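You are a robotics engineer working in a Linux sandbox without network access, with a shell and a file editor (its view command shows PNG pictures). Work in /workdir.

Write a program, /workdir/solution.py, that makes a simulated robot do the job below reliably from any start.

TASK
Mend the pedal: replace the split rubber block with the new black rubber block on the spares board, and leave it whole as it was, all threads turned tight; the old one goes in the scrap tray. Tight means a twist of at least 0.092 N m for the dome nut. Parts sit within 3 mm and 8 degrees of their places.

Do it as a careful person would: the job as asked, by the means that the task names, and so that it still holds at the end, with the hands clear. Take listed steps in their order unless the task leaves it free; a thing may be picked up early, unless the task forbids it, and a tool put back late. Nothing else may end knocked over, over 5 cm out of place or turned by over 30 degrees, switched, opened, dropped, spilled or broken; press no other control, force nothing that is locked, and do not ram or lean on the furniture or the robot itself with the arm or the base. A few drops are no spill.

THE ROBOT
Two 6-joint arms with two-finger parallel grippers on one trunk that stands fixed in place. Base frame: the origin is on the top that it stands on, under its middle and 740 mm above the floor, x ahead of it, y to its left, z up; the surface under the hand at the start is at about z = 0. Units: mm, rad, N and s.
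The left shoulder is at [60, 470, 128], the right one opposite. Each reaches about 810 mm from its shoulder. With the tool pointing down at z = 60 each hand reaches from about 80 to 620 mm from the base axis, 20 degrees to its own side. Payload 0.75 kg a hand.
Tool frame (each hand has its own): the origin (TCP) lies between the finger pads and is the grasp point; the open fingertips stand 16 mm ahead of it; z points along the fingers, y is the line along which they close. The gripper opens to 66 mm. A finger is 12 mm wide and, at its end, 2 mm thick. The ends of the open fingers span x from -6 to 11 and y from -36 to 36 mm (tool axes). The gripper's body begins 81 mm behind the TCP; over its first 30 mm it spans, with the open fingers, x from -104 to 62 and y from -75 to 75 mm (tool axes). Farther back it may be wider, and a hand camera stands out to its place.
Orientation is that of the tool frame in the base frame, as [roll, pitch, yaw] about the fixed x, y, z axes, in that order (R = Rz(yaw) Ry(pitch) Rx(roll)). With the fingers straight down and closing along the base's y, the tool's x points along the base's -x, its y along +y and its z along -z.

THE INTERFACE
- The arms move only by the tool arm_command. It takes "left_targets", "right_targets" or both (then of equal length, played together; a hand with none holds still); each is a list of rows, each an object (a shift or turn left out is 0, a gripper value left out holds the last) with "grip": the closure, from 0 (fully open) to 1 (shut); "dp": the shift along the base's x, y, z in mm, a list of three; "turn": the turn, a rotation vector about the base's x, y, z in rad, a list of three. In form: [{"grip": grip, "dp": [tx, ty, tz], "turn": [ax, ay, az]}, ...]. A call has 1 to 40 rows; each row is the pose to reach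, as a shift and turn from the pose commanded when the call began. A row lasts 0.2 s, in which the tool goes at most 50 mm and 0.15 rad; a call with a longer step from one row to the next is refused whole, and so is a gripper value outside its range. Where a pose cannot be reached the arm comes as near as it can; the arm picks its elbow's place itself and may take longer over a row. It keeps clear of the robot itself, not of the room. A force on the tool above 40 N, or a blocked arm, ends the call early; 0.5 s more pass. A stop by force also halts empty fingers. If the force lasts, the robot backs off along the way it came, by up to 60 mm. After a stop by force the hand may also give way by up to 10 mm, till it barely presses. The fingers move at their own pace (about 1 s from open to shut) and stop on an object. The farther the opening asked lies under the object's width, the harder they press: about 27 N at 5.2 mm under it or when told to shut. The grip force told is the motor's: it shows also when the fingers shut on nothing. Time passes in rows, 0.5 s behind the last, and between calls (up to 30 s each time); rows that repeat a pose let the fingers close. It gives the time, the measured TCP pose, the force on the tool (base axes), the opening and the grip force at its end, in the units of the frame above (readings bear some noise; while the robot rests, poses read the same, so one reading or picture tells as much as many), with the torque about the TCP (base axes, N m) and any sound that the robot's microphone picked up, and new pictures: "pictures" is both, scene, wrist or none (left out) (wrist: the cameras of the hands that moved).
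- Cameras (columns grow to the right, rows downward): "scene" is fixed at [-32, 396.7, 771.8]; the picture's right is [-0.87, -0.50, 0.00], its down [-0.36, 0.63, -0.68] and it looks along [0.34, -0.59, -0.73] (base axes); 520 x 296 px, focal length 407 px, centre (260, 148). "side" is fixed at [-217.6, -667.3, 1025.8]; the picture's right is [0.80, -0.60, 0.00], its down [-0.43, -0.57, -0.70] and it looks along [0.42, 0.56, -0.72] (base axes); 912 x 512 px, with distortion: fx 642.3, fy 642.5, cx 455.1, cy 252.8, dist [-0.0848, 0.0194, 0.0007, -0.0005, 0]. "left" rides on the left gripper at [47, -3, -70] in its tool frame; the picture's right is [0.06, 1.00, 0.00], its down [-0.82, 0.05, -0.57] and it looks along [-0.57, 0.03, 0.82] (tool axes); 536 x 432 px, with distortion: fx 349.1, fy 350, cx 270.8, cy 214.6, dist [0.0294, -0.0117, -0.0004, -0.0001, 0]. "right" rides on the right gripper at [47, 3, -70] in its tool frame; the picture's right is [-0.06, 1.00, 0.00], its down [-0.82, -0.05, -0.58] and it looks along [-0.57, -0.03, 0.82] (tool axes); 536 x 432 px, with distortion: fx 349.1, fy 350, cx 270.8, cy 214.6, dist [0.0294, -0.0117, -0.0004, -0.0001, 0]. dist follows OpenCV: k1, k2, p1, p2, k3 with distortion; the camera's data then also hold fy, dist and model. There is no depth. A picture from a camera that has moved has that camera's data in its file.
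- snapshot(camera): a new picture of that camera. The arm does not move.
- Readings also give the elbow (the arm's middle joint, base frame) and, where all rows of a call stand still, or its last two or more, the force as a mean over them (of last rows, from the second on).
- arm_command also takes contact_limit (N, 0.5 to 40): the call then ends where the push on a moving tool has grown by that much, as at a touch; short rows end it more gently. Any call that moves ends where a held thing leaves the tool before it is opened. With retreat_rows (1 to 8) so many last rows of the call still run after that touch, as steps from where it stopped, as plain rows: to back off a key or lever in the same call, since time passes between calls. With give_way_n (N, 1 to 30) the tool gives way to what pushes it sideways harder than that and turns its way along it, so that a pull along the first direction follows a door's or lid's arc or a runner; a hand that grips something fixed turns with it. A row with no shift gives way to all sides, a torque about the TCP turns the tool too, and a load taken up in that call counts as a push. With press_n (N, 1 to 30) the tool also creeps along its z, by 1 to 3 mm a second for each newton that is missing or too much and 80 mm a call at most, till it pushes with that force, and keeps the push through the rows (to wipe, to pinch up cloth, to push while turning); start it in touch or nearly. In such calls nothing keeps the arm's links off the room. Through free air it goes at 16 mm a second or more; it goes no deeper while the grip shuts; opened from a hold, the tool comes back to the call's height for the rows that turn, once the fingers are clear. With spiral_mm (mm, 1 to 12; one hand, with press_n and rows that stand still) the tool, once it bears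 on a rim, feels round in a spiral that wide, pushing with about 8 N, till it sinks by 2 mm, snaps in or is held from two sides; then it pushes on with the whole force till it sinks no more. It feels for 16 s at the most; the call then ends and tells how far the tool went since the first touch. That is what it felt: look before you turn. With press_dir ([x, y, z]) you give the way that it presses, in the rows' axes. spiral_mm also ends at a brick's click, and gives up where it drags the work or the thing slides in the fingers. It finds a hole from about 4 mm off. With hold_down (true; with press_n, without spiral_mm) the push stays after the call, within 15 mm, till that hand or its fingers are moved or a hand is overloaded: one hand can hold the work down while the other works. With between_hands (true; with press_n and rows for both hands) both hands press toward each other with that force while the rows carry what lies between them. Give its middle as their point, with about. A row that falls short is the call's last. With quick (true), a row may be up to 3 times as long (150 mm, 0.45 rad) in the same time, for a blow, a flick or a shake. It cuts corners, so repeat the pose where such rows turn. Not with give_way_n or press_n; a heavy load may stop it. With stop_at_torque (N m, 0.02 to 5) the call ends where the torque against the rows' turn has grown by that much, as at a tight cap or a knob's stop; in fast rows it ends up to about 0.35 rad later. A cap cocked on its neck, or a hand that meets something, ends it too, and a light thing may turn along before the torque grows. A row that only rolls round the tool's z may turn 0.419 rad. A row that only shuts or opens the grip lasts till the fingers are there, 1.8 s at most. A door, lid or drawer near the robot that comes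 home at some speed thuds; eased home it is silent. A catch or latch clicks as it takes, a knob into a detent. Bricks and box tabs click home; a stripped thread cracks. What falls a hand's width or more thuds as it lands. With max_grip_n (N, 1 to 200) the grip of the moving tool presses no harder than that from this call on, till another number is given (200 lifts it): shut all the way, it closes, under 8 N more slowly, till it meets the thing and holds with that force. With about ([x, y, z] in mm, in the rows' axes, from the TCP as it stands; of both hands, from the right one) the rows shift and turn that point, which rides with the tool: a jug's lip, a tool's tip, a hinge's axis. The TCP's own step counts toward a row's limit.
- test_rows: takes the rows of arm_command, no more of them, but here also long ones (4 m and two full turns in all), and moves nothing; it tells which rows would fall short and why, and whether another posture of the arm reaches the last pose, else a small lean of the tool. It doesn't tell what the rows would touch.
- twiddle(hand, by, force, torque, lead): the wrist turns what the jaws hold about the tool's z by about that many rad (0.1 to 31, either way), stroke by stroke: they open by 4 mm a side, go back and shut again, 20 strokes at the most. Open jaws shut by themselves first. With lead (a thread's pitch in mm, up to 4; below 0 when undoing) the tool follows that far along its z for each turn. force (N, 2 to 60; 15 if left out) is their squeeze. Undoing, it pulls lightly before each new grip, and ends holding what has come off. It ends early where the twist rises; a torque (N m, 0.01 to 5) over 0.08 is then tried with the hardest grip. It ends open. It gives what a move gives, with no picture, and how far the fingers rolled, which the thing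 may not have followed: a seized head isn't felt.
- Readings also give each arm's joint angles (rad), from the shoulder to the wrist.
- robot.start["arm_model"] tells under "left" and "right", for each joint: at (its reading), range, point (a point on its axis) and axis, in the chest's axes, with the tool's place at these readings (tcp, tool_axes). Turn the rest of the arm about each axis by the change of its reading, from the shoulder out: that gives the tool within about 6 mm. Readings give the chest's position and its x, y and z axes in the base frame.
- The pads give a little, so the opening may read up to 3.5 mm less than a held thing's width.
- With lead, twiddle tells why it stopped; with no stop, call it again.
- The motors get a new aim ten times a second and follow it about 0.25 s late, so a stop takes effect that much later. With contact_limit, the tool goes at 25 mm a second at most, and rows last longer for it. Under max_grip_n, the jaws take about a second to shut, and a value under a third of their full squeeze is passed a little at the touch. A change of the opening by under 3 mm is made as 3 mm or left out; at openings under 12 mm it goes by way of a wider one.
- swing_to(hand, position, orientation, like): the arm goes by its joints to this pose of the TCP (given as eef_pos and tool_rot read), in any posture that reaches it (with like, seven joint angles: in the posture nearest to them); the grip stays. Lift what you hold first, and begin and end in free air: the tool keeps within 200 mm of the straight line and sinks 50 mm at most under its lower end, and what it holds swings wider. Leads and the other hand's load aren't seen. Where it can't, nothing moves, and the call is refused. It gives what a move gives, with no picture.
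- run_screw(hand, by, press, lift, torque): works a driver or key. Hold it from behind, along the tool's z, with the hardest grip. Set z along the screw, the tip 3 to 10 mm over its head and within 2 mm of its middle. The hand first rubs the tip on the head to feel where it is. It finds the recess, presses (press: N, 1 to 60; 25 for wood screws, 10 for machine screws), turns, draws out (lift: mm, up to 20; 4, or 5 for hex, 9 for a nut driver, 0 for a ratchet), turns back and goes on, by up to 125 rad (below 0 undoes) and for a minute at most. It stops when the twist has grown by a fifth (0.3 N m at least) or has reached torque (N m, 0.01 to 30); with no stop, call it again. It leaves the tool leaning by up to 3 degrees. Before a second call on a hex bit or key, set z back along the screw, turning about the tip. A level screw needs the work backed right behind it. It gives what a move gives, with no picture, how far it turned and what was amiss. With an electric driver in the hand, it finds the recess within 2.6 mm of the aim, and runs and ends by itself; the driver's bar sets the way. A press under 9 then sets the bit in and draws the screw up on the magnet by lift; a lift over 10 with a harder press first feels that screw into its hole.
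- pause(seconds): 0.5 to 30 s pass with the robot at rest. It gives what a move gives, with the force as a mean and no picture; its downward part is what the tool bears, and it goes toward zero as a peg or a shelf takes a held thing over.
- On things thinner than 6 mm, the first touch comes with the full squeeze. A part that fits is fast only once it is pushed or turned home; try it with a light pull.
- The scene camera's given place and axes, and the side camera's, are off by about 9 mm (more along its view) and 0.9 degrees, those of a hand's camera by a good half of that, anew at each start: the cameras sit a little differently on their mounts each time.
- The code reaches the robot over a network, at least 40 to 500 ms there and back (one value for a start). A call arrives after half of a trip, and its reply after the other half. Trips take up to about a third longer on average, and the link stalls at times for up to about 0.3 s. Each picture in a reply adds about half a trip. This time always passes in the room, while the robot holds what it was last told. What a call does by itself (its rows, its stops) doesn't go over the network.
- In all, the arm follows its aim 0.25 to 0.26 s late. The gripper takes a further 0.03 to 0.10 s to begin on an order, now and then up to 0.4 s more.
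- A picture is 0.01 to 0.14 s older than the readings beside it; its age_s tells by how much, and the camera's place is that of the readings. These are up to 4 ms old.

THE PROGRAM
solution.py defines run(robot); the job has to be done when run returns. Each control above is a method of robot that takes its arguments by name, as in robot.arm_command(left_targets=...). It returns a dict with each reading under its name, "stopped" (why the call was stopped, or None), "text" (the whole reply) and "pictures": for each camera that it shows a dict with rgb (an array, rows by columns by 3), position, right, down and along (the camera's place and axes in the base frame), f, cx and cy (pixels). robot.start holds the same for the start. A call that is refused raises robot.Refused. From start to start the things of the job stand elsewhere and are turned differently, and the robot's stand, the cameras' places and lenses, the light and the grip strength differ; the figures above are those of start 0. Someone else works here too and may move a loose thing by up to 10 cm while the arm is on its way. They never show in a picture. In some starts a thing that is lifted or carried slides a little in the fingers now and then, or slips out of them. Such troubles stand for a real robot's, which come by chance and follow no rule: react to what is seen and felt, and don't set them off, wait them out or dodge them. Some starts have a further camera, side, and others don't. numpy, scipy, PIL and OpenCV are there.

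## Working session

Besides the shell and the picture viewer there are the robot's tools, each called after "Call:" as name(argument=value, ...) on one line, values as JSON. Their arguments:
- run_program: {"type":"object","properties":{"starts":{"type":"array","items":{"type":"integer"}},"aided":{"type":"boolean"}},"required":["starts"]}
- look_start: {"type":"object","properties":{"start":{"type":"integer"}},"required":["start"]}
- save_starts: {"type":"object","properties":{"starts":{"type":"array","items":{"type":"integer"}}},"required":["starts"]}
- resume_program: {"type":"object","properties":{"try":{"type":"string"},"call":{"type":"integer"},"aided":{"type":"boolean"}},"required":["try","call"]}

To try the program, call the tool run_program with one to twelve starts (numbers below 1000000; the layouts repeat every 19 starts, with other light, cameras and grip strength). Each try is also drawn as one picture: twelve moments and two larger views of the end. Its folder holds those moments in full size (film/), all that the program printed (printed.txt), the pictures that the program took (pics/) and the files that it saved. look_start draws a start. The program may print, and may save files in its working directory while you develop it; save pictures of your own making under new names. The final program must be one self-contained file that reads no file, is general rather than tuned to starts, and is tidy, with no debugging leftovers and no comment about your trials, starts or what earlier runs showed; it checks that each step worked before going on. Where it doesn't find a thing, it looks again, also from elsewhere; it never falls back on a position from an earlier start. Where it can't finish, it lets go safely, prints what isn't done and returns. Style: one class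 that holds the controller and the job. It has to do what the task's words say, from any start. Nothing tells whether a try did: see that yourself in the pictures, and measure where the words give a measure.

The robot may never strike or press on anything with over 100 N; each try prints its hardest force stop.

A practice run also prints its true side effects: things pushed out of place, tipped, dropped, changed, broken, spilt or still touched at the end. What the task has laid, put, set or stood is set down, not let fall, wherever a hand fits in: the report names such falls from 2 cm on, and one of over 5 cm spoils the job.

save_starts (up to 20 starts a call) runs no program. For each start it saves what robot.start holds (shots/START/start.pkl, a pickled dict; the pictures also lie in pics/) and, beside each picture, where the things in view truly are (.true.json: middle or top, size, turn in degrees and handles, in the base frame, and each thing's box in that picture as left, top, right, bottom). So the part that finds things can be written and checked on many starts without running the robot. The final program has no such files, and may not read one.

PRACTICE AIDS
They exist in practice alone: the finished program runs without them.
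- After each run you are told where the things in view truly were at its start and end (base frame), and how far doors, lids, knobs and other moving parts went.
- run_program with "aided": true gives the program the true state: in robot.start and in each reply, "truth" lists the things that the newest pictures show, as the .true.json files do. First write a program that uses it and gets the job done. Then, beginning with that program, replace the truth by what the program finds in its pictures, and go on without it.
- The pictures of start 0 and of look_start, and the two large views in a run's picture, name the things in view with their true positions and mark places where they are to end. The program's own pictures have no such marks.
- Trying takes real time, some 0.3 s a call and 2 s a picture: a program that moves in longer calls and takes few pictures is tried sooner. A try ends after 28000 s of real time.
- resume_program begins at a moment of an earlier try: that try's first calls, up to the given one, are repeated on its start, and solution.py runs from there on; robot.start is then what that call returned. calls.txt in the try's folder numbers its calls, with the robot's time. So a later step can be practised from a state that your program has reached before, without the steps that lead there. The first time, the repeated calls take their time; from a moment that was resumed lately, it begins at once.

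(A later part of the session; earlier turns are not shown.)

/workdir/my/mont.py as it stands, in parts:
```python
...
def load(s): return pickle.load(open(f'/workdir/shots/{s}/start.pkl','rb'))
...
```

```bash
cd /workdir; cat my/job.py
```

```text
from core import *

# ---------------------------------------------------------------- the job

USUAL_ERRORS = np.array([.03, .02, .02, .04, .03, .03, 4, 4, 4, .008, .008, .008])
SIGHT = np.array([-.4, 0, .917])


def sighting(view, found, shift, angle):
    """A fit as a measurement in its camera's frame, no surer than that shift and angle."""
    spread = inv(found.info + np.eye(6) * 1e-4) + np.diag([shift ** 2] * 3 + [angle ** 2] * 3)
    return Record(view=view, back=inv(found.pose) @ view.camera, weight=np.linalg.cholesky(inv(spread)).T)


class PedalJob:
    def __init__(self, robot):
        self.robot, self.reading = robot, robot.start
        self.arms = []
        for name, side in (('left', 1), ('right', -1)):
            arm = Record(name=name, side=side, shoulder=np.array([60., 470 * side, 128]),
                         offsets=np.zeros(6), play=np.zeros(6), load=None, finger_fits=[])
            read = self.motors(arm)[1]
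            arm.aim = backward(arm.shoulder, pointing_down(read[:3, 3], yaw_of(read) + PI))
            arm.mount = arm.stated_mount = inv(read) @ make_view(robot.start['pictures'][name]).camera
            self.arms.append(arm)
        self.views, self.pedal_fits, self.pedal = [], [], flat()
        self.things = []
        self.holder = self.add('holder', HOLDER + SPINDLE, flat(), 'pedal')
        self.plate = self.add('end plate', PLATE, flat(z=PLATE_SEAT), 'pedal')
        self.nuts = [self.add('nut', NUT, flat(x, z=NUT_SEAT), 'pedal') for x in (RODS, -RODS)]
        self.old, self.kept = (self.add(name, SPLIT_BLOCK, flat(x, z=BLOCK_SEAT), 'pedal')
                               for name, x in (('split block', RODS), ('sound block', -RODS)))
        self.new, self.tray = self.add('new block', BLOCK), self.add('scrap tray', TRAY)
        self.leaflet, self.board = self.add('leaflet', LEAFLET), self.add('spares board', BOARD)
        self.pedal_found, self.free = False, None

    def note(self, *words):
        pass

    # ------------------------------------------------------------ what is where

    def add(self, name, shape, pose=None, on=None):
        """on: 'table', 'pedal' or an arm's name, which the pose is relative to; None if not known."""
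        self.things.append(Record(name=name, shape=shape, pose=pose, on=on))
        return self.things[-1]

    def where(self, thing):
        if thing.on in MIRROR:
            return self.tool(next(arm for arm in self.arms if arm.name == thing.on)) @ thing.pose
        return self.pedal @ thing.pose if thing.on == 'pedal' else thing.pose

    def pedal_shape(self, *without):
        return [s for t in self.things if t.on == 'pedal' and not any(t is w for w in without)
                for s in placed(t.pose, t.shape)]

    def scene(self, *without):
        places = ('table', 'pedal') if self.pedal_found else ('table',)
        return POLE + [s for t in self.things if t.on in places and not any(t is w for w in without)
                       for s in placed(self.where(t), t.shape)]

    def hand(self, arm, width=None):
        """The hand with what it holds, in the tool's frame."""
        load = placed(arm.load.pose, arm.load.shape) if arm.load else []
        return fingers(self.width(arm) if width is None else width) + HAND_BODY + load

    # ------------------------------------------------------------ readings

    def motors(self, arm):
        """The joint angles and the tool's pose as the motors read them."""
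        R = Rotation.from_euler('xyz', self.reading[arm.name + '_tool_rot']).as_matrix()
        return (np.delete(self.reading[arm.name + '_joint angles'], 2) * MIRROR[arm.name],
                frame(self.reading[arm.name + '_eef_pos'], R))

    def tool(self, arm, motors=None, offsets=None):
        """Where the tool truly is, as far as the calibration tells."""
        q, read = motors or self.motors(arm)
        offsets = arm.offsets if offsets is None else offsets
        return forward(arm.shoulder, q + offsets) @ inv(forward(arm.shoulder, q)) @ read

    def joints(self, arm):
        q = self.motors(arm)[0] + arm.offsets
        exact = backward(arm.shoulder, self.tool(arm), q[5])
        return q if exact is None else exact

    def width(self, arm):
        return self.reading[arm.name + '_width']

    def look(self, arm):
        view = make_view(self.robot.snapshot(camera=arm.name)['pictures'][arm.name])
        view.arm, view.motors, view.width = arm, self.motors(arm), self.width(arm)
        view.camera = self.tool(arm) @ arm.mount
        return view

    def fingers_in(self, view):
        return placed(view.camera @ inv(view.arm.mount), fingers(view.width))

    # ------------------------------------------------------------ motion

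    def command(self, arm, rows, **options):
        self.reading = self.robot.arm_command(**{arm.name + '_targets': rows}, **options)
        if self.reading['stopped']:
            arm.aim, arm.play = self.motors(arm)[0], np.zeros(6)
        return not self.reading['stopped']

    def follow(self, arm, path, width=None, **options):
        """Plays joint angles row by row, taking up the dead band of each joint that turns back."""
        q, aim, play, aims = self.joints(arm), arm.aim, arm.play, []
        for goal in path:
            pushed = np.clip(play + (goal - q) / .002, -1, 1)
            aim = aim + goal - q + DEAD_BAND * (pushed - play)
            aim[2] = max(aim[2], .3)
            q, play = goal, pushed
            aims.append(aim)
        arm.play = play
        grip = {} if width is None else {'grip': 1 - width / 66}
        for first in range(0, len(aims), 40):
            start = forward(arm.shoulder, arm.aim)
            steps = [gap(forward(arm.shoulder, aim), start) for aim in aims[first:first + 40]]
            arm.aim = aims[first + len(steps) - 1]
            if not self.command(arm, [dict(dp=s[:3].tolist(), turn=s[3:].tolist(), **grip) for s in steps],
                                **options):
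                raise RuntimeError(f'the {arm.name} arm was stopped: {self.reading["stopped"]}')

    def swing(self, arm, q, goal):
        """Rows from one posture to another, joint by joint."""
        poses = [forward(arm.shoulder, step) for step in np.linspace(q, goal, 5)]
        speed = 4 * np.max([norm(gap(A, B).reshape(2, 3), axis=1) for A, B in zip(poses, poses[1:])], axis=0)
        return list(np.linspace(q, goal, int(max(speed[0] / 22, speed[1] / .1)) + 2)[1:])

    def line(self, arm, q, pose, step=20.):
        """Rows that take the tool straight from a posture to a pose."""
        start, path = forward(arm.shoulder, q), [q]
        far = norm(gap(pose, start).reshape(2, 3), axis=1)
        for share in np.linspace(0, 1, int(max(far[0] / step, far[1] / .08)) + 2)[1:]:
            path.append(reach_for(arm.shoulder, between(start, pose, share), path[-1][5]))
            if path[-1] is None:
                raise RuntimeError(f'a place is out of the {arm.name} arm\'s reach')
        return path[1:]

    def posture(self, arm, pose, lean=0.):
        """The joint angles for a pose, if the arm gets there without leaning by more than that."""
        q = reach_for(arm.shoulder, pose, most=lean)
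        return q if q is not None and self.allowed(arm, q, .05) else None

    def allowed(self, arm, q, margin=0.):
        return (LOWEST + margin < q - arm.offsets).all() and (q - arm.offsets < HIGHEST - margin).all()

    def room(self, arm, path, *without, width=None):
        """The least distance of the hand from the table and the things on it, over some postures."""
        hand, scene = self.hand(arm, width), self.scene(*without) + TABLE
        return min(apart(placed(forward(arm.shoulder, q), hand), scene) for q in path)

    def route(self, arm, goal):
        """The lowest way to a posture that keeps clear of everything, or None."""
        def raised(q, level):
            T = forward(arm.shoulder, q)
            return self.line(arm, q, flat(z=level - T[2, 3]) @ T) if level > T[2, 3] else [q]

        q, best = self.joints(arm), (8, None)
        for detour, level in itertools.product((False, True), range(0, 340, 30)):
            up, down = raised(q, level), raised(goal, level)[::-1] + [goal]
            stops = [up[-1]] + [np.r_[self.home(arm)[:5], roll] for roll in (q[5], goal[5]) if detour] + down[:1]
            across = [row for a, b in zip(stops, stops[1:]) for row in self.swing(arm, a, b)]
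            room = min(25, self.room(arm, up[-1:] + across))
            if room > best[0] + 1 and all(self.allowed(arm, row) for row in up[1:] + down):
                best = room, up + up[-1:] + across + down
            if best[0] >= 24:
                break
        return best[1]

    def travel(self, arm, goal, width=None):
        path = self.route(arm, goal)
        if path is None:
            raise RuntimeError(f'the {arm.name} hand has no free way')
        self.follow(arm, path, width)

    def go(self, arm, pose, width=None, step=20., near=.8, tries=4):
        """Goes straight to a pose, and makes up for falling short."""
        for _ in range(tries):
            path = self.line(arm, self.joints(arm), pose, step)
            self.follow(arm, path, width)
            off = gap(forward(arm.shoulder, path[-1]), self.tool(arm))
            self.note('go', off * (1, 1, 1, 57, 57, 57), 'lag', ((arm.aim - self.motors(arm)[0]) * 1e3).round())
            if norm(off[:3]) < near and norm(off[3:]) < near / 60:
                break

    def roll(self, arm, angle, step=.4):
        """Rows that only turn the last joint."""
        count = int(np.ceil(abs(angle) / step))
        return [self.joints(arm) + np.eye(6)[5] * angle * (k + 1) / count for k in range(count)]

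    def grip(self, arm, width, **options):
        self.follow(arm, [self.joints(arm)], width, **options)

    def home(self, arm):
        return backward(arm.shoulder, pointing_down((290, 400 * arm.side, 300), -.3 * arm.side))

    def viewpoints(self, arm, target, distances, room=25):
        """Postures in which the hand's camera has a point in view, ahead of the fingers."""
        for yaw, lean, tilt, distance in itertools.product(np.arange(-PI, PI, PI / 6), (.45, .2, -.1, -.4, -.7),
                                                           (0, -.3, .3), distances):
            R = (pointing_down(target, yaw, lean) @ spun(X, tilt))[:3, :3]
            q = self.posture(arm, frame(target - R @ (arm.mount[:3, 3] + distance * SIGHT), R))
            if q is not None and self.room(arm, [q]) > room:
                yield q

    # ------------------------------------------------------------ calibration

    def fit_fingers(self, view):
        """Finds the fingers in a picture, which tells how the camera sits on its hand."""
        arm, shape = view.arm, fingers(view.width, FINGER_END)
        expected, spread = view.camera @ inv(arm.stated_mount), (5, 5, 7, .01, .01, .01)
        starts = [view.camera @ inv(arm.mount)]
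        if not arm.finger_fits:
            starts += [expected @ flat(x, y, z) for x in (-5, 5) for y in (-5, 5) for z in (-7, 7)]
        best = max((fit(view, shape, T, spread, reaches=(24, 12, 6, 3, 3), expected=expected) for T in starts),
                   key=lambda f: f.score)
        if best.score > .65:
            arm.finger_fits.append(sighting(view, best, .15, .001))
            self.calibrate()

    def calibrate(self):
        """Joint offsets and camera mounts that best explain all fits of the fingers and the pedal."""
        def unpack(x):
            return {arm.name: (part[:6], arm.stated_mount @ twist(part[6:]))
                    for arm, part in zip(self.arms, x[:24].reshape(2, 12))}

        def misfits(x):
            errors, pedal = unpack(x), flat(x[24], x[25], 0, x[26])
            rows = [x[:24] / np.tile(USUAL_ERRORS, 2)]
            for arm in self.arms:
                tool = inv(errors[arm.name][1])
                rows += [s.weight @ untwist(s.back @ tool) for s in arm.finger_fits]
            for s in self.pedal_fits:
                offsets, mount = errors[s.view.arm.name]
                camera = self.tool(s.view.arm, s.view.motors, offsets) @ mount
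                rows.append(s.weight @ untwist(s.back @ inv(camera) @ pedal))
            return np.concatenate(rows)

        start = [np.r_[arm.offsets, untwist(inv(arm.stated_mount) @ arm.mount)] for arm in self.arms]
        start = np.r_[start[0], start[1], self.pedal[:2, 3], yaw_of(self.pedal)]
        scale = np.r_[USUAL_ERRORS, USUAL_ERRORS, 10, 10, .03]
        result = least_squares(lambda step: misfits(start + step * scale), np.zeros(27), loss='soft_l1',
                               f_scale=2., max_nfev=25, ftol=1e-4)
        x = start + result.x * scale
        for arm in self.arms:
            arm.offsets, arm.mount = unpack(x)[arm.name]
        self.pedal = flat(x[24], x[25], 0, x[26])
        for view in self.views:
            view.camera = self.tool(view.arm, view.motors) @ view.arm.mount
        return norm(result.fun[len(result.fun) - 6 * len(self.pedal_fits):].reshape(-1, 6), axis=1)

    def fit_pedal(self, view):
        """The pedal's pose as one picture shows it, or None."""
        shape, cover = self.pedal_shape(), self.fingers_in(view)
        starts = [self.pedal] + [m.pose @ spun(Z, PI * (m.pose[:3, 0] @ self.pedal[:3, 0] < 0))
                                 for m in match(view, shape, [flat()], cover)[:2]]
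        fits = [fit(view, shape, T, (30, 30, 20, .06, .06, .15), cover, (20, 12, 6, 3, 3)) for T in starts]
        masks = patches(view, 'blue', cover)
        fits = [f for f in fits if f.score > .45 and slide(view, masks, shape, f.pose, 0).overlap > .55]
        return max(fits, key=lambda f: f.score, default=None)

    def learn_arm(self, arm):
        """Looks at the pedal from many sides, and so learns the arm's errors."""
        choice = sorted(self.viewpoints(arm, carry(self.pedal, (0, 0, 80)), (210, 265, 320), 40),
                        key=lambda q: forward(arm.shoulder, q)[2, 2])
        choice = np.array(choice[:max(25, sum(forward(arm.shoulder, q)[2, 2] < -.87 for q in choice))])
        weights, chosen = (1, 1, 1, 1.5, 1.5, .4), []
        far = -norm((choice - self.joints(arm)) * weights, axis=1)
        for _ in range(8):
            chosen.append(choice[np.argmax(far)])
            far = np.min([norm((choice - q) * weights, axis=1) for q in chosen], axis=0)
        for q in chosen[:1] + sorted(chosen[1:], key=lambda q: q[5]):
            if self.route(arm, q) is None:
                continue
            self.travel(arm, q)
            view = self.look(arm)
            self.views.append(view)
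            found = self.fit_pedal(view)
            if found:
                self.pedal_fits.append(sighting(view, found, .35, .002))
                before = gap(found.pose, self.pedal)
                misfit = self.calibrate()
                self.note('cal', arm.name, round(found.score, 2), before * (1, 1, 1, 57, 57, 57), misfit[-1].round(1))
            else:
                self.note('cal', arm.name, 'no fit')
        self.note(misfit, arm.offsets * 1e3)
        self.travel(arm, self.home(arm))

    # ------------------------------------------------------------ finding things

    def survey(self, arm):
        """Pictures of the table from above."""
        for bearing, radius, width in ((.6, 270, 22), (.95, 300, 66), (1.4, 280, 66), (1.15, 430, 66)):
            yaw = -arm.side * bearing
            goal = reach_for(arm.shoulder, pointing_down(arm.shoulder + turn(Z * yaw) @ (radius, 0, 180), yaw, .2))
            self.follow(arm, self.swing(arm, self.joints(arm), goal) + [goal] * 2, width)
            self.views.append(self.look(arm))

    def candidates(self, views, shape, rests, *without):
        """Where a thing may be, going by all these pictures; the likeliest first."""
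        scene = self.scene(*without)
        found = [m for view in views for m in match(view, shape, rests, self.fingers_in(view) + scene)]
        ranked = []
        while found:
            spots = np.array([m.pose[:2, 3] for m in found])
            near = norm(spots[:, None] - spots, axis=2) < 55
            worth = np.array([m.overlap ** 2 * min(m.share, .8) for m in found])
            group = near[np.argmax(near @ worth)]
            ranked.append(found[np.argmax(worth * group)].pose)
            found = [m for m, taken in zip(found, group) if not taken]
        return ranked

    def map_table(self):
        """Finds the leaflet, the board and the free parts of the table."""
        plan = table_plan(self.views, [self.fingers_in(view) + self.scene(self.leaflet, self.board)
                                       for view in self.views])
        for thing, pose in ((self.leaflet, leaflet_on(plan)), (self.board, board_on(plan))):
            thing.pose, thing.on = pose, None if pose is None else 'table'
        self.free = cv2.distanceTransform(np.pad((plan.wood > .7) & (plan.edges < .4), 1).view(np.uint8),
                                          cv2.DIST_L2, 5)[1:-1, 1:-1] * CELL

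    def get_ready(self):
        for arm in self.arms:
            self.travel(arm, self.home(arm))
        for arm in self.arms:
            self.survey(arm)
            self.travel(arm, self.home(arm))
        for view in sorted(self.views, key=lambda view: -view.width):
            self.fit_fingers(view)
        self.pedal = self.candidates(self.views, self.pedal_shape(), [flat()])[0]
        self.pedal_found = True
        self.map_table()
        for arm in self.arms:
            self.learn_arm(arm)
        self.map_table()
        self.find_split_block()

    def see_pedal(self, view, *without):
        """Follows the pedal in a picture from near by."""
        cover = self.fingers_in(view) + self.load_in(view)
        found = fit(view, self.pedal_shape(*without), self.pedal, (8, 8, 2, .01, .01, .04), cover, (12, 6, 3, 3),
                    flat(*self.pedal[:2, 3], 0, yaw_of(self.pedal)))
        self.note('pedal', round(found.score, 2), int(found.length), gap(found.pose @ flat(z=125), self.pedal @ flat(z=125)) * (1, 1, 1, 57, 57, 57))
        self.pedal = found.pose
        return found

    def load_in(self, view):
        load = view.arm.load
        return placed(view.camera @ inv(view.arm.mount) @ load.pose, load.shape) if load else []

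    def find_split_block(self):
        """Turns the pedal's frame so that its x points to the paler, perished block."""
        paler = []
        for view in self.views:
            light = np.log(view.rgb.mean(2) + 8)
            ends = [light[painted(view, placed(self.where(block), [solid(box(12, 12, -25, 15))]))
                          & ~painted(view, self.fingers_in(view) + self.scene(block, self.holder))]
                    for block in (self.old, self.kept)]
            if min(map(len, ends)) > 60:
                paler.append(np.median(ends[0]) - np.median(ends[1]))
        self.note('paler', np.array(paler))
        if not paler or abs(np.median(paler)) < .2:
            raise RuntimeError('neither block looks split')
        if np.median(paler) < 0:
            self.pedal = self.pedal @ spun(Z, PI)
        self.kept.shape = BLOCK
```

```bash
cd /workdir; cat my/harness.py; cat solution.py; cat my/dbg.py; cat my/v.py
```

```text
import pickle,time,os,traceback
from dbg import *
class Logged:
    """records calls"""
    def __init__(s,r): s.r=r; s.start=r.start; s.Refused=r.Refused; s.n=0; s.log=[]; s.f=open('log.txt','w')
    def __getattr__(s,name):
        def call(**k):
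            o=getattr(s.r,name)(**k); s.n+=1
            s.log.append((name,k,{a:b for a,b in o.items() if a!='pictures'}))
            h=k.get('hand') or ('left' if 'left_targets' in k else 'right' if 'right_targets' in k else None)
            if h and h+'_width' in o:
                keep=[l for l in o['text'].split('\n') if not l.startswith(('left_','right_','chest','t:','left joints','right joints'))]
                ex={a:b for a,b in k.items() if not a.endswith('_targets')}
                s.f.write(f"#{s.n} {name[:3]} {h[0]} r{len(k.get(h+'_targets',[]))} {ex or ''} t {o['t']} p {o[h+'_eef_pos']} F {o[h+'_wrist_force']} Tz {o[h+'_wrist_torque'][2]} w {o[h+'_width']} g {o[h+'_gripper_force']} q6 {o[h+'_joint angles'][6]} {' / '.join(keep)}\n")
            else: s.f.write(f"#{s.n} {name} {k if name!='test_rows' else o['text']} {list(o)if s.n<4 else ''}\n")
            s.f.flush(); return o
        return call
    def note(s,*a): print(*a,file=s.f); s.f.flush()
from job import *
class Dev(PedalJob):
    def note(s,*a): s.robot.note('   ',*a)
    def mark(s,name):
        r=s.robot; s.robot=None; s.calls=r.n; s.truth0=getattr(s,'truth0',r.start.get('truth'))
        rd=s.reading; s.reading={k:v for k,v in rd.items() if k!='pictures'}
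        pickle.dump(s.__dict__,open(f'{name}.pkl','wb')); s.robot=r; r.note('MARK',name,'after call',r.n)
def restore(path,robot=None,cls=Dev):
    j=cls.__new__(cls); j.__dict__.update(pickle.load(open(path if path[0]=='/' else '/workdir/runs/'+path+'.pkl','rb')))
    if robot is not None: j.robot=Logged(robot); j.robot.n=j.calls; j.reading={**j.reading,**robot.start}
    else: j.robot=Record(note=print)
    return j
def tr(j,name,arm=None):
    o=j.robot.snapshot(camera=arm.name if arm else 'scene')
    return [(t['centre'],t['yaw'],t['tilt']) for t in o.get('truth',[]) if t['name']==name and 'centre' in t]
import sys; sys.path.insert(0,'/workdir/my')
from harness import *
def run(robot):
    j=Dev(Logged(robot)); j.get_ready(); j.mark('ready')
    a=j.arms[0]; nut=j.nuts[1]
    def at(h,yaw): return pointing_down(carry(j.pedal,nut.pose[:3,3]+Z*(h+TIP)),yaw)
    yaws=yaw_of(j.pedal)+PI/6+np.arange(6)*PI/3
    yaw=max(yaws,key=lambda y:(lambda q:-9 if q is None else q[5])(j.posture(a,at(3,y),.1)))
    j.travel(a,j.posture(a,at(45,yaw),.3),22); j.go(a,at(30,yaw)); j.see_pedal(j.look(a))
    j.go(a,at(18,yaw)); j.see_pedal(j.look(a)); j.go(a,at(3,yaw),step=8); j.see_pedal(j.look(a))
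    j.mark('atnut'); rise=0
    for k in range(17):
        j.grip(a,0); j.follow(a,j.roll(a,-5*PI/3)); rise+=.8*5/6
        j.note(k,'off',gap(j.tool(a),at(3+rise,yaw))[:3],'lag',((a.aim-j.motors(a)[0])*1e3).round(),tr(j,'dome nut',a))
        if k>=8:
            T=j.tool(a); j.follow(a,j.line(a,j.joints(a),flat(z=5)@T,3)); up=j.tool(a)[2,3]-T[2,3]
            j.note('pull',up,tr(j,'dome nut',a),tr(j,'pedal holder',a))
            if up>2.5:
                j.go(a,flat(z=12)@T,tries=1); j.note('pull',j.tool(a)[2,3]-T[2,3],tr(j,'dome nut',a),tr(j,'pedal holder',a)); break
            j.follow(a,j.line(a,j.joints(a),T,3))
        j.grip(a,21); j.follow(a,j.roll(a,5*PI/3))
        j.go(a,at(3+rise,yaw),near=1.5,tries=2)
    j.mark('off')
from core import *
import pickle,glob
def grid(ims,nc):
    h=max(i.shape[0] for i in ims); w=max(i.shape[1] for i in ims); nr=(len(ims)+nc-1)//nc
    o=np.zeros((nr*h,nc*w,3),np.uint8)
    for k,i in enumerate(ims): o[k//nc*h:k//nc*h+i.shape[0],k%nc*w:k%nc*w+i.shape[1]]=i
    return o
def save(im,n='z1.png'): cv2.imwrite('/workdir/my/'+n,np.ascontiguousarray(im[...,::-1]))
def draw(v,shapes,cover=(),sc=2,crop=None,txt=None,gamma=.8):
    im=cv2.resize((255*(np.clip(v.rgb,0,255)/255.)**gamma).astype(np.uint8),None,fx=sc,fy=sc,interpolation=cv2.INTER_CUBIC if sc>1 else cv2.INTER_AREA)
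    if len(shapes):
        o=outline(v,placed(inv(v.camera),shapes),placed(inv(v.camera),cover),step=3.5/sc)
        for u in (o.uv+.5)*sc-.5: im[int(round(u[1])),int(round(u[0]))]=(0,255,0)
    if crop: im=im[int(crop[1]*sc):int(crop[3]*sc),int(crop[0]*sc):int(crop[2]*sc)].copy()
    if txt is not None: cv2.putText(im,str(txt),(4,14),0,.45,(255,255,0),1,cv2.LINE_AA)
    return im
np.set_printoptions(linewidth=200,suppress=True,precision=2)
from dbg import *
import sys
# v.py run cam ncol x0 y0 x1 y1 scale [idx | a:b:c over the sorted list]
d=sorted(glob.glob(f'/workdir/runs/{sys.argv[1]}*'))[0]
cam=sys.argv[2]; nc=int(sys.argv[3]); x0,y0,x1,y1=map(int,sys.argv[4:8]); sc=float(sys.argv[8])
al=sorted(glob.glob(f'{d}/pics/*_{cam}.png'),key=lambda f:int(f.split('/')[-1].split('_')[0])); fs=[]
for i in sys.argv[9:]:
    fs+=al[slice(*[int(x) if x else None for x in i.split(':')])] if ':' in i else [f'{d}/pics/{int(i):03d}_{cam}.png']
ims=[]
for f in fs or al:
    i=cv2.imread(f)[y0:y1,x0:x1,::-1]; i=cv2.resize(i,None,fx=sc,fy=sc,interpolation=cv2.INTER_CUBIC if sc>1 else cv2.INTER_AREA)
    cv2.putText(i,f.split('/')[-1].split('_')[0],(5,20),0,.6,(255,255,0),2); ims.append(i)
save(grid(ims,nc))
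```

```bash
cd /workdir; cut -c1-260 runs/008_start4/log.txt | head -150; ls shots | head -30; ls shots/4; cat shots/4/pics/*scene*.true.json | head -c 3000
```

```text
#1 arm l r16  t 3.8 p [289.0, 400.6, 302.8] F [2.9, -1.2, 2.4] Tz 0.0 w 66.1 g 0.0 q6 -0.003 
#2 arm r r22  t 8.9 p [288.0, -401.7, 306.1] F [2.5, 1.2, 2.1] Tz 0.03 w 66.1 g 0.0 q6 -0.017 
#3 arm l r6  t 10.7 p [284.6, 317.2, 305.5] F [-2.5, 1.6, -2.4] Tz 0.02 w 21.7 g 0.1 q6 -0.01 
#4 snapshot {'camera': 'left'} 
#5 arm l r7  t 13.0 p [233.6, 224.6, 306.9] F [-1.6, 2.1, -2.7] Tz 0.02 w 66.1 g 0.0 q6 0.007 
#6 snapshot {'camera': 'left'} 
#7 arm l r9  t 15.8 p [107.2, 194.3, 309.2] F [-0.2, -4.4, 2.0] Tz -0.02 w 66.1 g 0.2 q6 -0.005 
#8 snapshot {'camera': 'left'} 
#9 arm l r11  t 18.8 p [236.9, 76.9, 303.8] F [-2.1, 2.9, -2.3] Tz 0.01 w 66.1 g 0.0 q6 0.007 
#10 snapshot {'camera': 'left'} 
#11 arm l r22  t 24.0 p [288.3, 402.5, 305.0] F [2.2, -1.0, 2.8] Tz 0.02 w 66.1 g 0.0 q6 -0.017 
#12 arm r r7  t 26.0 p [283.7, -314.3, 304.9] F [-1.1, -2.2, -2.8] Tz -0.02 w 22.4 g 0.0 q6 0.016 
#13 snapshot {'camera': 'right'} 
#14 arm r r7  t 28.3 p [233.0, -224.6, 307.7] F [-2.1, -3.8, -2.0] Tz -0.02 w 66.1 g 0.1 q6 -0.003 
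#15 snapshot {'camera': 'right'} 
#16 arm r r9  t 30.9 p [108.4, -194.5, 310.6] F [0.5, 3.7, 3.5] Tz 0.02 w 66.1 g 0.0 q6 0.002 
#17 snapshot {'camera': 'right'} 
#18 arm r r11  t 33.9 p [238.0, -75.0, 301.5] F [-3.2, -6.5, -5.3] Tz -0.01 w 66.1 g 0.0 q6 -0.002 
#19 snapshot {'camera': 'right'} 
#20 arm r r22  t 39.2 p [289.5, -404.5, 306.2] F [3.4, 0.9, 3.0] Tz 0.02 w 66.1 g 0.0 q6 -0.021 
#21 arm l r18  t 45.2 p [241.7, 140.0, 277.0] F [-2.2, 3.0, -2.0] Tz -0.01 w 66.1 g 0.0 q6 -0.122 
#22 snapshot {'camera': 'left'} 
    cal left 0.6 [ 1.5  -1.59  7.79 -2.26  0.69 -0.9 ] 0.1
#23 arm l r31  t 52.7 p [230.2, 42.2, 205.8] F [0.3, 0.6, 0.6] Tz -0.03 w 66.1 g 0.1 q6 2.595 
#24 snapshot {'camera': 'left'} 
    cal left 0.62 [-0.19  0.08 -0.12  0.37  0.45 -0.35] 1.2
#25 arm l r13  t 56.3 p [204.2, -22.8, 197.7] F [-1.5, 6.5, -2.4] Tz 0.02 w 66.1 g 0.0 q6 2.304 
#26 snapshot {'camera': 'left'} 
    cal left 0.53 [ 0.35 -0.73 -0.76 -0.36  0.45  0.21] 2.7
#27 arm l r31  t 63.7 p [194.5, 105.6, 176.8] F [0.8, -3.0, 0.1] Tz 0.04 w 66.1 g 0.0 q6 -0.117 
#28 snapshot {'camera': 'left'} 
    cal left 0.58 [ 0.63 -0.38  0.05  0.21 -0.2   0.51] 2.1
#29 arm l r11  t 67.2 p [196.4, 30.8, 194.1] F [-1.8, 4.9, -1.2] Tz -0.04 w 66.1 g 0.1 q6 -0.257 
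#30 snapshot {'camera': 'left'} 
    cal left 0.61 [ 0.67 -0.75  0.87 -0.03 -0.29 -0.07] 1.7
#31 arm l r15  t 71.3 p [220.3, 150.4, 217.3] F [2.4, -3.3, 1.1] Tz -0.07 w 66.1 g 0.0 q6 -0.344 
#32 snapshot {'camera': 'left'} 
    cal left 0.57 [-1.07  1.75  0.7   0.16 -0.06  0.06] 3.9
#33 arm l r30  t 78.6 p [320.1, 19.6, 233.4] F [-2.3, 3.4, -0.8] Tz -0.01 w 66.1 g 0.0 q6 -2.663 
#34 snapshot {'camera': 'left'} 
    cal left 0.55 [-0.39  0.48 -1.01 -0.16  0.12  0.11] 2.4
#35 arm l r9  t 81.5 p [257.4, 48.8, 205.0] F [2.6, -4.1, 0.8] Tz -0.02 w 66.1 g 0.0 q6 -2.707 
#36 snapshot {'camera': 'left'} 
    cal left 0.49 [-0.51  0.24 -0.3   0.05  0.02 -0.35] 2.4
    [2.08 2.06 4.04 2.57 2.23 4.   2.35 2.36] [  0.     4.59  -1.22  34.99  12.22 -15.62]
#37 arm l r39  t 90.5 p [289.1, 393.0, 303.4] F [3.0, -0.2, 1.8] Tz 0.0 w 66.1 g 0.0 q6 -0.024 
#38 arm r r21  t 95.7 p [243.4, -83.4, 277.3] F [-2.0, -3.9, -2.7] Tz 0.03 w 66.1 g 0.0 q6 -0.021 
#39 snapshot {'camera': 'right'} 
    cal right 0.57 [ 6.31  9.62  2.53  1.5  -2.   -1.48] 0.2
#40 arm r r32  t 103.9 p [285.6, 21.0, 208.8] F [-1.5, -2.1, 0.8] Tz 0.01 w 66.1 g 0.1 q6 -2.634 
#41 snapshot {'camera': 'right'} 
    cal right no fit
#42 arm r r13  t 107.5 p [231.1, 47.2, 209.0] F [-1.6, -6.5, -2.4] Tz 0.04 w 66.1 g 0.1 q6 -1.817 
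#43 snapshot {'camera': 'right'} 
    cal right 0.57 [-2.31  3.86  0.26  0.48 -0.21  0.09] 0.8
#44 arm r r29  t 114.8 p [227.5, -137.7, 244.8] F [2.5, 2.4, -0.1] Tz 0.03 w 66.1 g 0.1 q6 -0.237 
#45 snapshot {'camera': 'right'} 
    cal right 0.53 [-0.06 -0.35  0.13  0.03 -0.05 -0.02] 0.5
#46 arm r r13  t 118.6 p [190.6, -32.2, 241.7] F [-1.0, -4.6, -1.8] Tz 0.05 w 66.1 g 0.0 q6 -0.166 
#47 snapshot {'camera': 'right'} 
    cal right 0.53 [ 0.39  0.45 -1.25 -0.2  -0.06 -0.04] 2.2
#48 arm r r8  t 121.5 p [207.8, -42.5, 177.3] F [-0.4, 4.6, 1.3] Tz -0.03 w 66.1 g 0.1 q6 -0.082 
#49 snapshot {'camera': 'right'} 
    cal right 0.53 [-0.21 -0.86  0.08 -0.4   0.15 -0.14] 2.8
#50 arm r r21  t 127.0 p [189.2, 48.6, 196.3] F [-1.4, -3.0, -1.5] Tz 0.01 w 66.1 g 0.0 q6 1.36 
#51 snapshot {'camera': 'right'} 
    cal right 0.65 [ 0.37 -0.6  -0.42 -0.07 -0.44 -0.14] 2.8
#52 arm r r22  t 132.8 p [249.5, 28.8, 209.9] F [2.8, 5.0, 1.7] Tz 0.02 w 66.1 g 0.0 q6 2.688 
#53 snapshot {'camera': 'right'} 
    cal right 0.6 [-0.46 -0.02  0.58 -0.13  0.03  0.14] 1.6
    [2.06 2.11 4.12 2.47 2.14 4.01 2.43 2.4  2.69 1.01 0.85 2.18 3.05 2.97 1.59] [-15.37  -2.32   2.24  21.85  39.5   -8.91]
#54 arm r r28  t 139.7 p [298.5, -397.1, 306.1] F [2.1, 0.4, 2.5] Tz -0.01 w 66.1 g 0.1 q6 -0.026 
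    paler [-1.19 -1.47 -1.49 -1.21 -0.82 -1.22 -1.22 -0.53 -0.27 -1.51 -1.12]
MARK ready after call 54
#55 arm l r33  t 148.1 p [237.9, 64.3, 177.8] F [-1.5, 2.4, 0.1] Tz -0.05 w 21.7 g 0.1 q6 -2.03 
#56 arm l r1  t 148.9 p [240.8, 66.9, 169.5] F [1.3, -4.2, 1.8] Tz 0.02 w 21.7 g 0.0 q6 -2.025 
    go [ 0.09 -0.33  2.44 -0.83 -0.05 -0.  ] lag [  5. -36.  19.  -1. -33.   0.]
#57 arm l r1  t 149.8 p [240.7, 66.4, 172.1] F [1.8, -3.4, 0.9] Tz -0.02 w 21.7 g 0.1 q6 -2.03 
    go [ 0.25  0.16 -0.05  0.01 -0.49 -0.13] lag [  2. -38.  20.  -2. -36.   1.]
#58 snapshot {'camera': 'left'} 
    pedal 0.52 572 [-0.66  0.25 -0.24  0.1  -0.07 -0.2 ]
#59 arm l r1  t 150.8 p [240.3, 66.5, 160.1] F [2.1, -4.1, 1.3] Tz -0.04 w 21.7 g 0.1 q6 -2.023 
    go [ 0.07  0.25 -0.3   0.05  0.36  0.08] lag [ -3. -26.  19.   2. -31.   0.]
#60 snapshot {'camera': 'left'} 
    pedal 0.51 591 [ 0.38 -0.07  0.45 -0.05 -0.05  0.07]
#61 arm l r2  t 152.1 p [241.2, 67.2, 146.4] F [-1.5, -1.0, 1.0] Tz 0.01 w 21.7 g 0.0 q6 -2.032 
    go [-0.39 -0.51 -1.12  0.15 -0.06  0.05] lag [  1.   0.  19.  -4. -33.  -1.]
#62 arm l r1  t 152.9 p [241.4, 66.8, 144.0] F [-1.4, 1.8, -0.3] Tz -0.02 w 21.7 g 0.0 q6 -2.032 
    go [-0.59 -0.13  1.29  0.03 -0.11  0.05] lag [ -6.   1.  13.   2. -30. -11.]
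#63 arm l r1  t 153.8 p [239.5, 66.7, 144.9] F [0.4, 2.0, -0.4] Tz 0.0 w 21.7 g 0.0 q6 -2.023 
    go [ 1.26 -0.02  0.3  -0.35  0.09  0.05] lag [ -2. -13.   5.   1. -27.  -7.]
#64 arm l r1  t 154.6 p [240.6, 65.0, 145.2] F [1.1, -3.8, 0.7] Tz 0.02 w 21.7 g 0.0 q6 -2.023 
    go [ 0.24  1.69  0.11  0.33  0.01 -0.29] lag [  5. -30.  13.  -4. -28.   5.]
#65 snapshot {'camera': 'left'} 
    pedal 0.53 591 [-0.37  0.06 -0.35  0.07 -0.01 -0.02]
MARK atnut after call 65
#66 arm l r1  t 155.8 p [241.6, 66.7, 145.0] F [0.5, -0.1, -0.3] Tz 0.01 w 10.8 g 31.8 q6 -2.026 
#67 arm l r14  t 159.3 p [240.8, 66.2, 145.9] F [-1.1, -1.7, -3.4] Tz -0.03 w 10.8 g 31.8 q6 3.054 left hand out of reach, approached as far as the arm can: row 14 (row 14: joint 6 at its end (1 is at the shoulder); short by 1.0 mm and 0.157 rad)
#68 snapshot {'camera': 'left'} 
    0 off [ 0.33 -0.52  0.22] lag [   4.  -18.   -1.   -1.  -14. -162.] [([243.0, 68.0, 132.0], -159.0, 0), ([242.0, 0.0, 132.0], -91.0, 0)]
#69 arm l r1  t 160.6 p [240.7, 66.9, 146.8] F [-1.2, 1.4, -1.9] Tz -0.01 w 21.0 g 0.1 q6 3.06 
#70 arm l r14  t 164.0 p [242.1, 66.9, 148.1] F [-0.9, 0.5, -1.5] Tz 0.0 w 21.0 g 0.0 q6 -2.171 
#71 arm l r2  t 165.0 p [240.9, 67.1, 144.9] F [-1.2, 3.1, -1.0] Tz -0.01 w 21.0 g 0.0 q6 -2.046 
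    go [-0.47 -0.37  0.68 -0.5   0.    1.13] lag [ -11.    3.    0.    7.  -22. -170.]
#72 arm l r1  t 166.1 p [240.8, 66.7, 144.9] F [-0.8, 3.1, 1.2] Tz -0.02 w 11.2 g 32.1 q6 -2.042 
#73 arm l r14  t 169.5 p [240.7, 66.7, 145.3] F [-2.1, 4.6, 0.1] Tz -0.07 w 10.8 g 31.7 q6 3.049 left hand out of reach, approached as far as the arm can: row 14 (row 14: joint 6 at its end (1 is at the shoulder); short by 2.0 mm and 0.14 rad)
#74 snapshot {'camera': 'left'} 
    1 off [ 0.29 -0.05 -0.9 ] lag [  -7.    3.    1.    4.  -24. -311.] [([243.0, 68.0, 133.0], 140.0, 0), ([242.0, 0.0, 132.0], -90.0, 0)]
#75 arm l r1  t 170.7 p [241.1, 66.3, 144.9] F [-1.3, 1.3, 0.6] Tz -0.01 w 21.0 g 0.0 q6 3.058 
#76 arm l r14  t 174.2 p [241.2, 65.3, 143.7] F [-1.4, 1.0, -0.2] Tz -0.01 w 21.0 g 0.1 q6 -2.168 
#77 arm l r2  t 175.3 p [239.9, 68.8, 146.5] F [1.9, -4.8, 1.2] Tz -0.03 w 21.0 g 0.0 q6 -2.042 
    go [ 0.53 -2.1  -0.2  -0.11 -0.52  0.55] lag [  -7.  -30.   11.    4.  -18. -306.]
#78 arm l r1  t 176.2 p [240.4, 66.2, 147.6] F [-0.8, 2.9, 0.4] Tz -0.04 w 21.0 g 0.1 q6 -2.021 
    go [ 0.01  0.54 -1.34  0.35  0.58 -0.06] lag [  -9.    8.   -8.    5.  -18. -301.]
#79 arm l r1  t 177.2 p [241.2, 66.7, 147.9] F [-2.8, 7.9, 0.0] Tz -0.04 w 10.8 g 31.5 q6 -2.021 
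#80 arm l r14  t 180.6 p [240.9, 65.9, 148.4] F [-3.1, 6.3, 4.6] Tz -0.03 w 10.8 g 32.0 q6 3.053 left hand out of reach, approached as far as the arm can: row 14 (row 14: joint 6 at its end (1 is at the shoulder); short by 1.0 mm and 0.157 rad)
#81 snapshot {'camera': 'left'} 
    2 off [ 0.46 -0.86  1.47] lag [ -11.   -1.    4.    7.  -34. -463.] [([243.0, 68.0, 134.0], 81.0, 0), ([243.0, 0.0, 132.0], -90.0, 0)]
#82 arm l r1  t 181.9 p [241.9, 64.1, 148.3] F [-0.4, 1.4, -0.2] Tz 0.01 w 21.0 g 0.0 q6 3.058 
#83 arm l r14  t 185.3 p [242.2, 62.8, 148.0] F [-0.3, -0.4, 0.0] Tz 0.01 w 21.0 g 0.1 q6 -2.171 
#84 arm l r2  t 186.4 p [239.8, 69.9, 142.4] F [0.5, -2.0, 1.2] Tz -0.03 w 21.0 g 0.0 q6 -2.03 
    go [ 0.58 -3.22  4.5  -0.77 -0.31  0.11] lag [  -9.  -17.    9.    1.   -8. -456.]
#85 arm l r1  t 187.2 p [239.5, 66.6, 149.8] F [0.5, -0.2, -1.7] Tz -0.03 w 21.0 g 0.1 q6 -2.025 
    go [ 0.92  0.14 -2.84  0.04  0.07  0.03] lag [ -11.  -30.   -5.   -0.  -15. -454.]
#86 arm l r1  t 188.2 p [239.0, 66.4, 150.9] F [0.3, -1.3, -0.2] Tz -0.02 w 11.2 g 31.6 q6 -2.025 
#87 arm l r14  t 191.7 p [240.2, 68.2, 151.8] F [-0.1, 2.8, -0.3] Tz -0.04 w 11.2 g 32.1 q6 3.053 left hand out of reach, approached as far as the arm can: row 14 (row 14: joint 6 at its end (1 is at the shoulder); short by 1.0 mm and 0.14 rad)
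#88 snapshot {'camera': 'left'} 
    3 off [-0.18  1.5   4.19] lag [ -14.  -28.    1.    5.  -27. -612.] [([243.0, 68.0, 135.0], -39.0, 0), ([243.0, 0.0, 132.0], -90.0, 0)]
#89 arm l r1  t 193.0 p [239.5, 67.2, 153.0] F [0.2, -1.6, -1.1] Tz -0.02 w 21.0 g 0.1 q6 3.056 
#90 arm l r14  t 196.4 p [241.1, 64.4, 154.4] F [1.3, -4.2, 0.6] Tz 0.01 w 21.0 g 0.0 q6 -2.171 
#91 arm l r2  t 197.5 p [240.8, 70.1, 143.1] F [0.6, -0.8, 0.9] Tz -0.01 w 21.0 g 0.2 q6 -2.035 
    go [-0.41 -3.38  4.43 -0.77 -0.09  0.4 ] lag [ -16.    7.    6.   10.   -7. -612.]
#92 arm l r1  t 198.3 p [240.5, 66.5, 147.7] F [-0.8, 2.5, -1.2] Tz -0.01 w 21.0 g 0.1 q6 -2.026 
    go [-0.06  0.22 -0.07 -0.08 -0.21 -0.14] lag [ -18.   -8.   -8.    6.  -12. -611.]
#93 arm l r1  t 199.3 p [240.1, 66.5, 148.1] F [0.5, 1.5, 0.0] Tz -0.01 w 11.2 g 31.4 q6 -2.021 
#94 arm l r14  t 203.0 p [240.8, 66.8, 149.2] F [-1.3, 2.4, -0.3] Tz -0.05 w 10.8 g 31.9 q6 3.053 left hand out of reach, approached as far as the arm can: row 14 (row 14: joint 6 at its end (1 is at the shoulder); short by 1.0 mm and 0.157 rad)
#95 snapshot {'camera': 'left'} 
    4 off [0.37 0.09 0.9 ] lag [ -20.  -12.    3.   10.  -25. -768.] [([243.0, 68.0, 136.0], -99.0, 0), ([243.0, 0.0, 132.0], -90.0, 0)]
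#96 arm l r1  t 204.2 p [239.7, 66.4, 149.4] F [0.0, 0.0, 0.2] Tz -0.02 w 21.0 g 0.0 q6 3.058 
#97 arm l r14  t 207.7 p [239.8, 64.5, 146.1] F [2.2, -2.9, 0.3] Tz 0.0 w 21.0 g 0.0 q6 -2.168 
#98 arm l r2  t 208.7 p [242.4, 67.5, 152.9] F [1.8, -4.9, 0.5] Tz -0.03 w 21.0 g 0.0 q6 -2.037 
    go [-1.99 -0.72 -4.64  0.56  0.55  0.54] lag [ -14.  -20.   -5.   11.    1. -764.]
#99 arm l r1  t 209.6 p [240.3, 67.6, 148.2] F [-0.8, 0.4, 0.6] Tz -0.04 w 21.0 g 0.1 q6 -2.023 
    go [ 0.11 -0.9   0.09  0.04 -0.21 -0.37] lag [ -19.   16.   -7.    6.   -0. -761.]
#100 arm l r1  t 210.8 p [238.8, 66.7, 147.4] F [0.2, -0.2, 3.9] Tz -0.02 w 11.2 g 32.0 q6 -2.019 
#101 arm l r14  t 214.3 p [240.4, 67.8, 148.1] F [-0.1, 1.0, 8.6] Tz 0.0 w 11.2 g 31.3 q6 3.051 left hand out of reach, approached as far as the arm can: row 14 (row 14: joint 6 at its end (1 is at the shoulder); short by 2.0 mm and 0.14 rad)
#102 snapshot {'camera': 'left'} 
    5 off [-0.    1.13 -0.86] lag [ -23.   -0.   14.   12.  -31. -923.] [([243.0, 68.0, 136.0], -159.0, 0), ([242.0, 0.0, 132.0], -90.0, 0)]
#103 arm l r1  t 215.6 p [240.1, 67.1, 147.6] F [1.2, 0.2, 2.1] Tz -0.06 w 21.3 g 0.1 q6 3.058 
#104 arm l r14  t 219.0 p [243.1, 67.3, 142.1] F [0.6, 0.4, 2.1] Tz -0.01 w 21.0 g 0.0 q6 -2.164 
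0
1
10
11
12
13
14
15
16
17
18
2
3
4
5
6
7
8
9
pics
start.pkl
{"time_s": 0.0, "things": [{"name": "pedal holder", "centre": [243.0, 34.0, 67.0], "size": [130.0, 100.0, 134.0], "yaw": -91.0, "tilt": 0, "foot_top_z": [0.0, 134.0], "box": [191, 202, 267, 278]}, {"name": "black rubber block", "centre": [243.0, 68.0, 88.0], "size": [24.0, 24.0, 66.0], "yaw": -91.0, "tilt": 0, "foot_top_z": [55.0, 121.0], "box": [206, 217, 225, 244]}, {"name": "black rubber block", "centre": [364.0, 129.0, 33.0], "size": [24.0, 24.0, 66.0], "yaw": 45.0, "tilt": 0, "foot_top_z": [0.0, 66.0], "box": [151, 216, 168, 244]}, {"name": "pedal end plate", "centre": [243.0, 34.0, 126.0], "size": [94.0, 29.0, 11.0], "yaw": -91.0, "tilt": 0, "foot_top_z": [121.0, 132.0], "box": [205, 195, 249, 223]}, {"name": "dome nut", "centre": [243.0, 68.0, 132.0], "size": [12.0, 14.0, 16.0], "yaw": -91.0, "tilt": 0, "foot_top_z": [124.0, 139.0], "box": [211, 208, 218, 217]}, {"name": "dome nut", "centre": [242.0, 0.0, 132.0], "size": [12.0, 14.0, 16.0], "yaw": -91.0, "tilt": 0, "foot_top_z": [124.0, 139.0], "box": [237, 192, 244, 201]}, {"name": "split rubber block", "centre": [242.0, 0.0, 88.0], "size": [24.0, 24.0, 66.0], "yaw": -91.0, "tilt": 0, "foot_top_z": [55.0, 121.0], "box": [233, 201, 249, 227]}, {"name": "scrap tray", "top": [290.0, -138.0, 4.0], "size": [140.0, 110.0], "yaw": -80.0}, {"name": "scrap tray", "centre": [290.0, -138.0, 15.0], "size": [150.0, 120.0, 30.0], "yaw": -80.0, "tilt": 0, "foot_top_z": [0.0, 30.0], "box": [233, 167, 305, 226]}, {"name": "spares board", "centre": [243.0, 216.0, 16.0], "size": [180.0, 140.0, 32.0], "yaw": -83.0, "tilt": 0, "foot_top_z": [0.0, 32.0], "box": [112, 249, 217, 296]}, {"name": "pedal leaflet", "centre": [538.0, -8.0, 133.0], "size": [420.0, 193.0, 265.0], "yaw":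 -82.0, "tilt": 0, "foot_top_z": [0.0, 265.0], "box": [75, 53, 246, 241]}, {"name": "folded orange t-shirt", "centre": [359.0, 457.0, 31.0], "size": [215.0, 244.0, 21.0], "yaw": -89.0, "tilt": 0, "foot_top_z": [21.0, 41.0], "box": [25, 270, 59, 296]}, {"name": "folded orange t-shirt", "centre": [368.0, 462.0, 10.0], "size": [215.0, 244.0, 21.0], "yaw": -91.0, "tilt": 0, "foot_top_z": [-2.0, 22.0]}]}
```

View /workdir/start0/pics/000_scene.png

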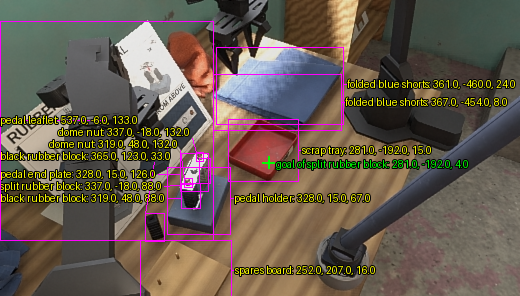

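```bash
cd /workdir; sed -n '150,260p' runs/008_start4/log.txt | grep -E "off|pull|stop|left the" | cut -c1-220; python3 -c "
import pickle
s=pickle.load(open('shots/4/start.pkl','rb'))
print(s.keys()); print(s['text'][:1500]); print(s['arm_model']['left'])
"
```

```text
    6 off [ 0.58 -1.1   0.08] lag [  -22.    -6.    18.    23.   -28. -1077.] [([243.0, 68.0, 137.0], 141.0, 0), ([242.0, 0.0, 132.0], -90.0, 0)]
    7 off [ 0.3  -0.57 -0.18] lag [  -24.    -4.    19.    27.   -24. -1226.] [([243.0, 67.0, 138.0], 21.0, 1), ([243.0, 0.0, 132.0], -90.0, 0)]
    8 off [ 0.97 -0.63 -0.82] lag [  -31.    -2.    14.    41.   -31. -1374.] [([243.0, 67.0, 138.0], -158.0, 3), ([243.0, 0.0, 132.0], -90.0, 0)]
    pull 1.317333455799286 [([244.0, 68.0, 139.0], -158.0, 3), ([243.0, 0.0, 132.0], -90.0, 0)] [([243.0, 34.0, 67.0], -90.0, 0)]
    9 off [ 0.79 -1.15  1.74] lag [  -42.    -4.    15.    39.   -31. -1515.] [([243.0, 67.0, 138.0], 21.0, 3), ([243.0, 0.0, 132.0], -90.0, 0)]
    pull 0.37278961289180756 [([243.0, 68.0, 138.0], 22.0, 3), ([243.0, 0.0, 132.0], -90.0, 0)] [([243.0, 34.0, 67.0], -91.0, 0)]
    10 off [ 1.14 -1.61  0.59] lag [  -52.    -3.     7.    50.   -30. -1664.] [([243.0, 67.0, 138.0], -38.0, 3), ([243.0, 0.0, 132.0], -90.0, 0)]
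    pull 0.1019064384632884 [([243.0, 68.0, 138.0], -38.0, 3), ([243.0, 0.0, 132.0], -90.0, 0)] [([243.0, 34.0, 67.0], -91.0, 0)]
    11 off [ 1.17 -0.62  0.57] lag [  -62.     0.     2.    51.   -27. -1800.] [([243.0, 67.0, 138.0], -123.0, 1), ([243.0, 0.0, 132.0], -90.0, 0)]
    pull 2.091536900355578 [([244.0, 68.0, 140.0], -122.0, 1), ([243.0, 0.0, 132.0], -90.0, 0)] [([243.0, 34.0, 67.0], -91.0, 0)]
#166 arm l r14  t 301.5 p [238.8, 78.2, 150.2] F [-0.1, 1.2, -0.2] Tz -0.02 w 0.0 g 24.9 q6 0.15 stopped in row 6 (left hand): the held thing left the tool; the commanded pose is now the measured one
dict_keys(['stopped', 'text', 't', 'left_eef_pos', 'left_tool_rot', 'left_wrist_force', 'left_wrist_torque', 'left_width', 'left_gripper_force', 'left_joint angles', 'left_elbow', 'right_eef_pos', 'right_tool_rot', 'right_wrist_force', 'right_wrist_torque', 'right_width', 'right_gripper_force', 'right_joint angles', 'right_elbow', 'chest position', 'chest axes', 'pictures', 'arm_model'])
t: 0.0
left_eef_pos: [307.4, 176.6, 290.8]
left_tool_rot: [3.133, -0.009, -3.141]
left_wrist_force: [-0.1, 0.3, -0.8]
left_wrist_torque: [0.0, 0.0, -0.02]
left_width: 66.1
left_gripper_force: 0.1
left_joint angles: [0.871, 0.12, 0.0, 1.21, 0.002, 1.826, 0.869]
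left_elbow: [121.1, 396.8, 419.1]
right_eef_pos: [281.8, -68.9, 289.9]
right_tool_rot: [-3.131, -0.005, -3.14]
right_wrist_force: [0.2, -0.6, 0.0]
right_wrist_torque: [-0.02, 0.0, -0.03]
right_width: 66.1
right_gripper_force: 0.1
right_joint angles: [1.065, 0.452, 0.0, 0.714, 0.0, 1.988, 1.063]
right_elbow: [150.0, -307.9, 371.9]
chest position: [0.1, -0.1, 127.8]
chest axes: [[1.0, 0.0004, 0.0], [-0.0004, 1.0, 0.0], [0.0, 0.0, 1.0]]
{'at': [0.87022, 0.11973, 0.0, 1.20969, 0.00105, 1.82474, 0.86952], 'range': [[-3.05433, 3.05433], [-1.81514, 1.22173], [0.0, 0.0], [0.03491, 3.10669], [-3.05433, 3.05433], [-1.8326, 2.19911], [-3.05433, 3.05433]], 'point': [[60.0, 470.0, -48.0], [60.0, 470.0, 0.0], [60.0, 470.0, 0.0], [121.2, 397.4, 290.8], [246.4, 249.0, 338.6], [309.0, 174.7, 362.5], [308.0, 175.7, 257.8]], 'axis': [[0.0, 0.0, -1.0], [0.7645, 0.6446, 0.0], [0.0, 0.0, 0.0], [0.7645, 0.6446, 0.0], [-0.6259, 0.7423, -0.2391], [0.7647, 0.6444, -0.001], [0.0089, -0.0089, 0.9999]], 'slides': [False, False, False, False, False, False, False], 'tcp': [307.3, 176.5, 162.8], 'tool_axes': [[-1.0, 0.0002, 0.0081], [0.0002, 1.0, 0.0089], [-0.0081, 0.0089, -0.9999]]}
```

```bash
cd /workdir; ls runs/008_start4 runs/008_start4/film; head -5 runs/008_start4/calls.txt | cut -c1-300; cat runs/008_start4/printed.txt | tail -5; ls runs/*/ -d | wc -l; du -sh runs
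```

```text
runs/008_start4:
atnut.pkl
calls.txt
film
film.png
log.txt
pics
printed.txt
ready.pkl
solution.py

runs/008_start4/film:
00_0s.png
01_24s.png
02_39s.png
03_64s.png
04_91s.png
05_115s.png
06_133s.png
07_169s.png
08_203s.png
09_239s.png
10_270s.png
11_302s.png
1 3.8 s arm_command
2 8.9 s arm_command
3 10.7 s arm_command
4 10.9 s snapshot
5 13.0 s arm_command
    j.grip(a,0); j.follow(a,j.roll(a,-5*PI/3)); rise+=.8*5/6
                 ~~~~~~~~^^^^^^^^^^^^^^^^^^^^^
  File "/workdir/my/job.py", line 122, in follow
    raise RuntimeError(f'the {arm.name} arm was stopped: {self.reading["stopped"]}')
RuntimeError: the left arm was stopped: stopped in row 6 (left hand): the held thing left the tool; the commanded pose is now the measured one
22
725M	runs
```

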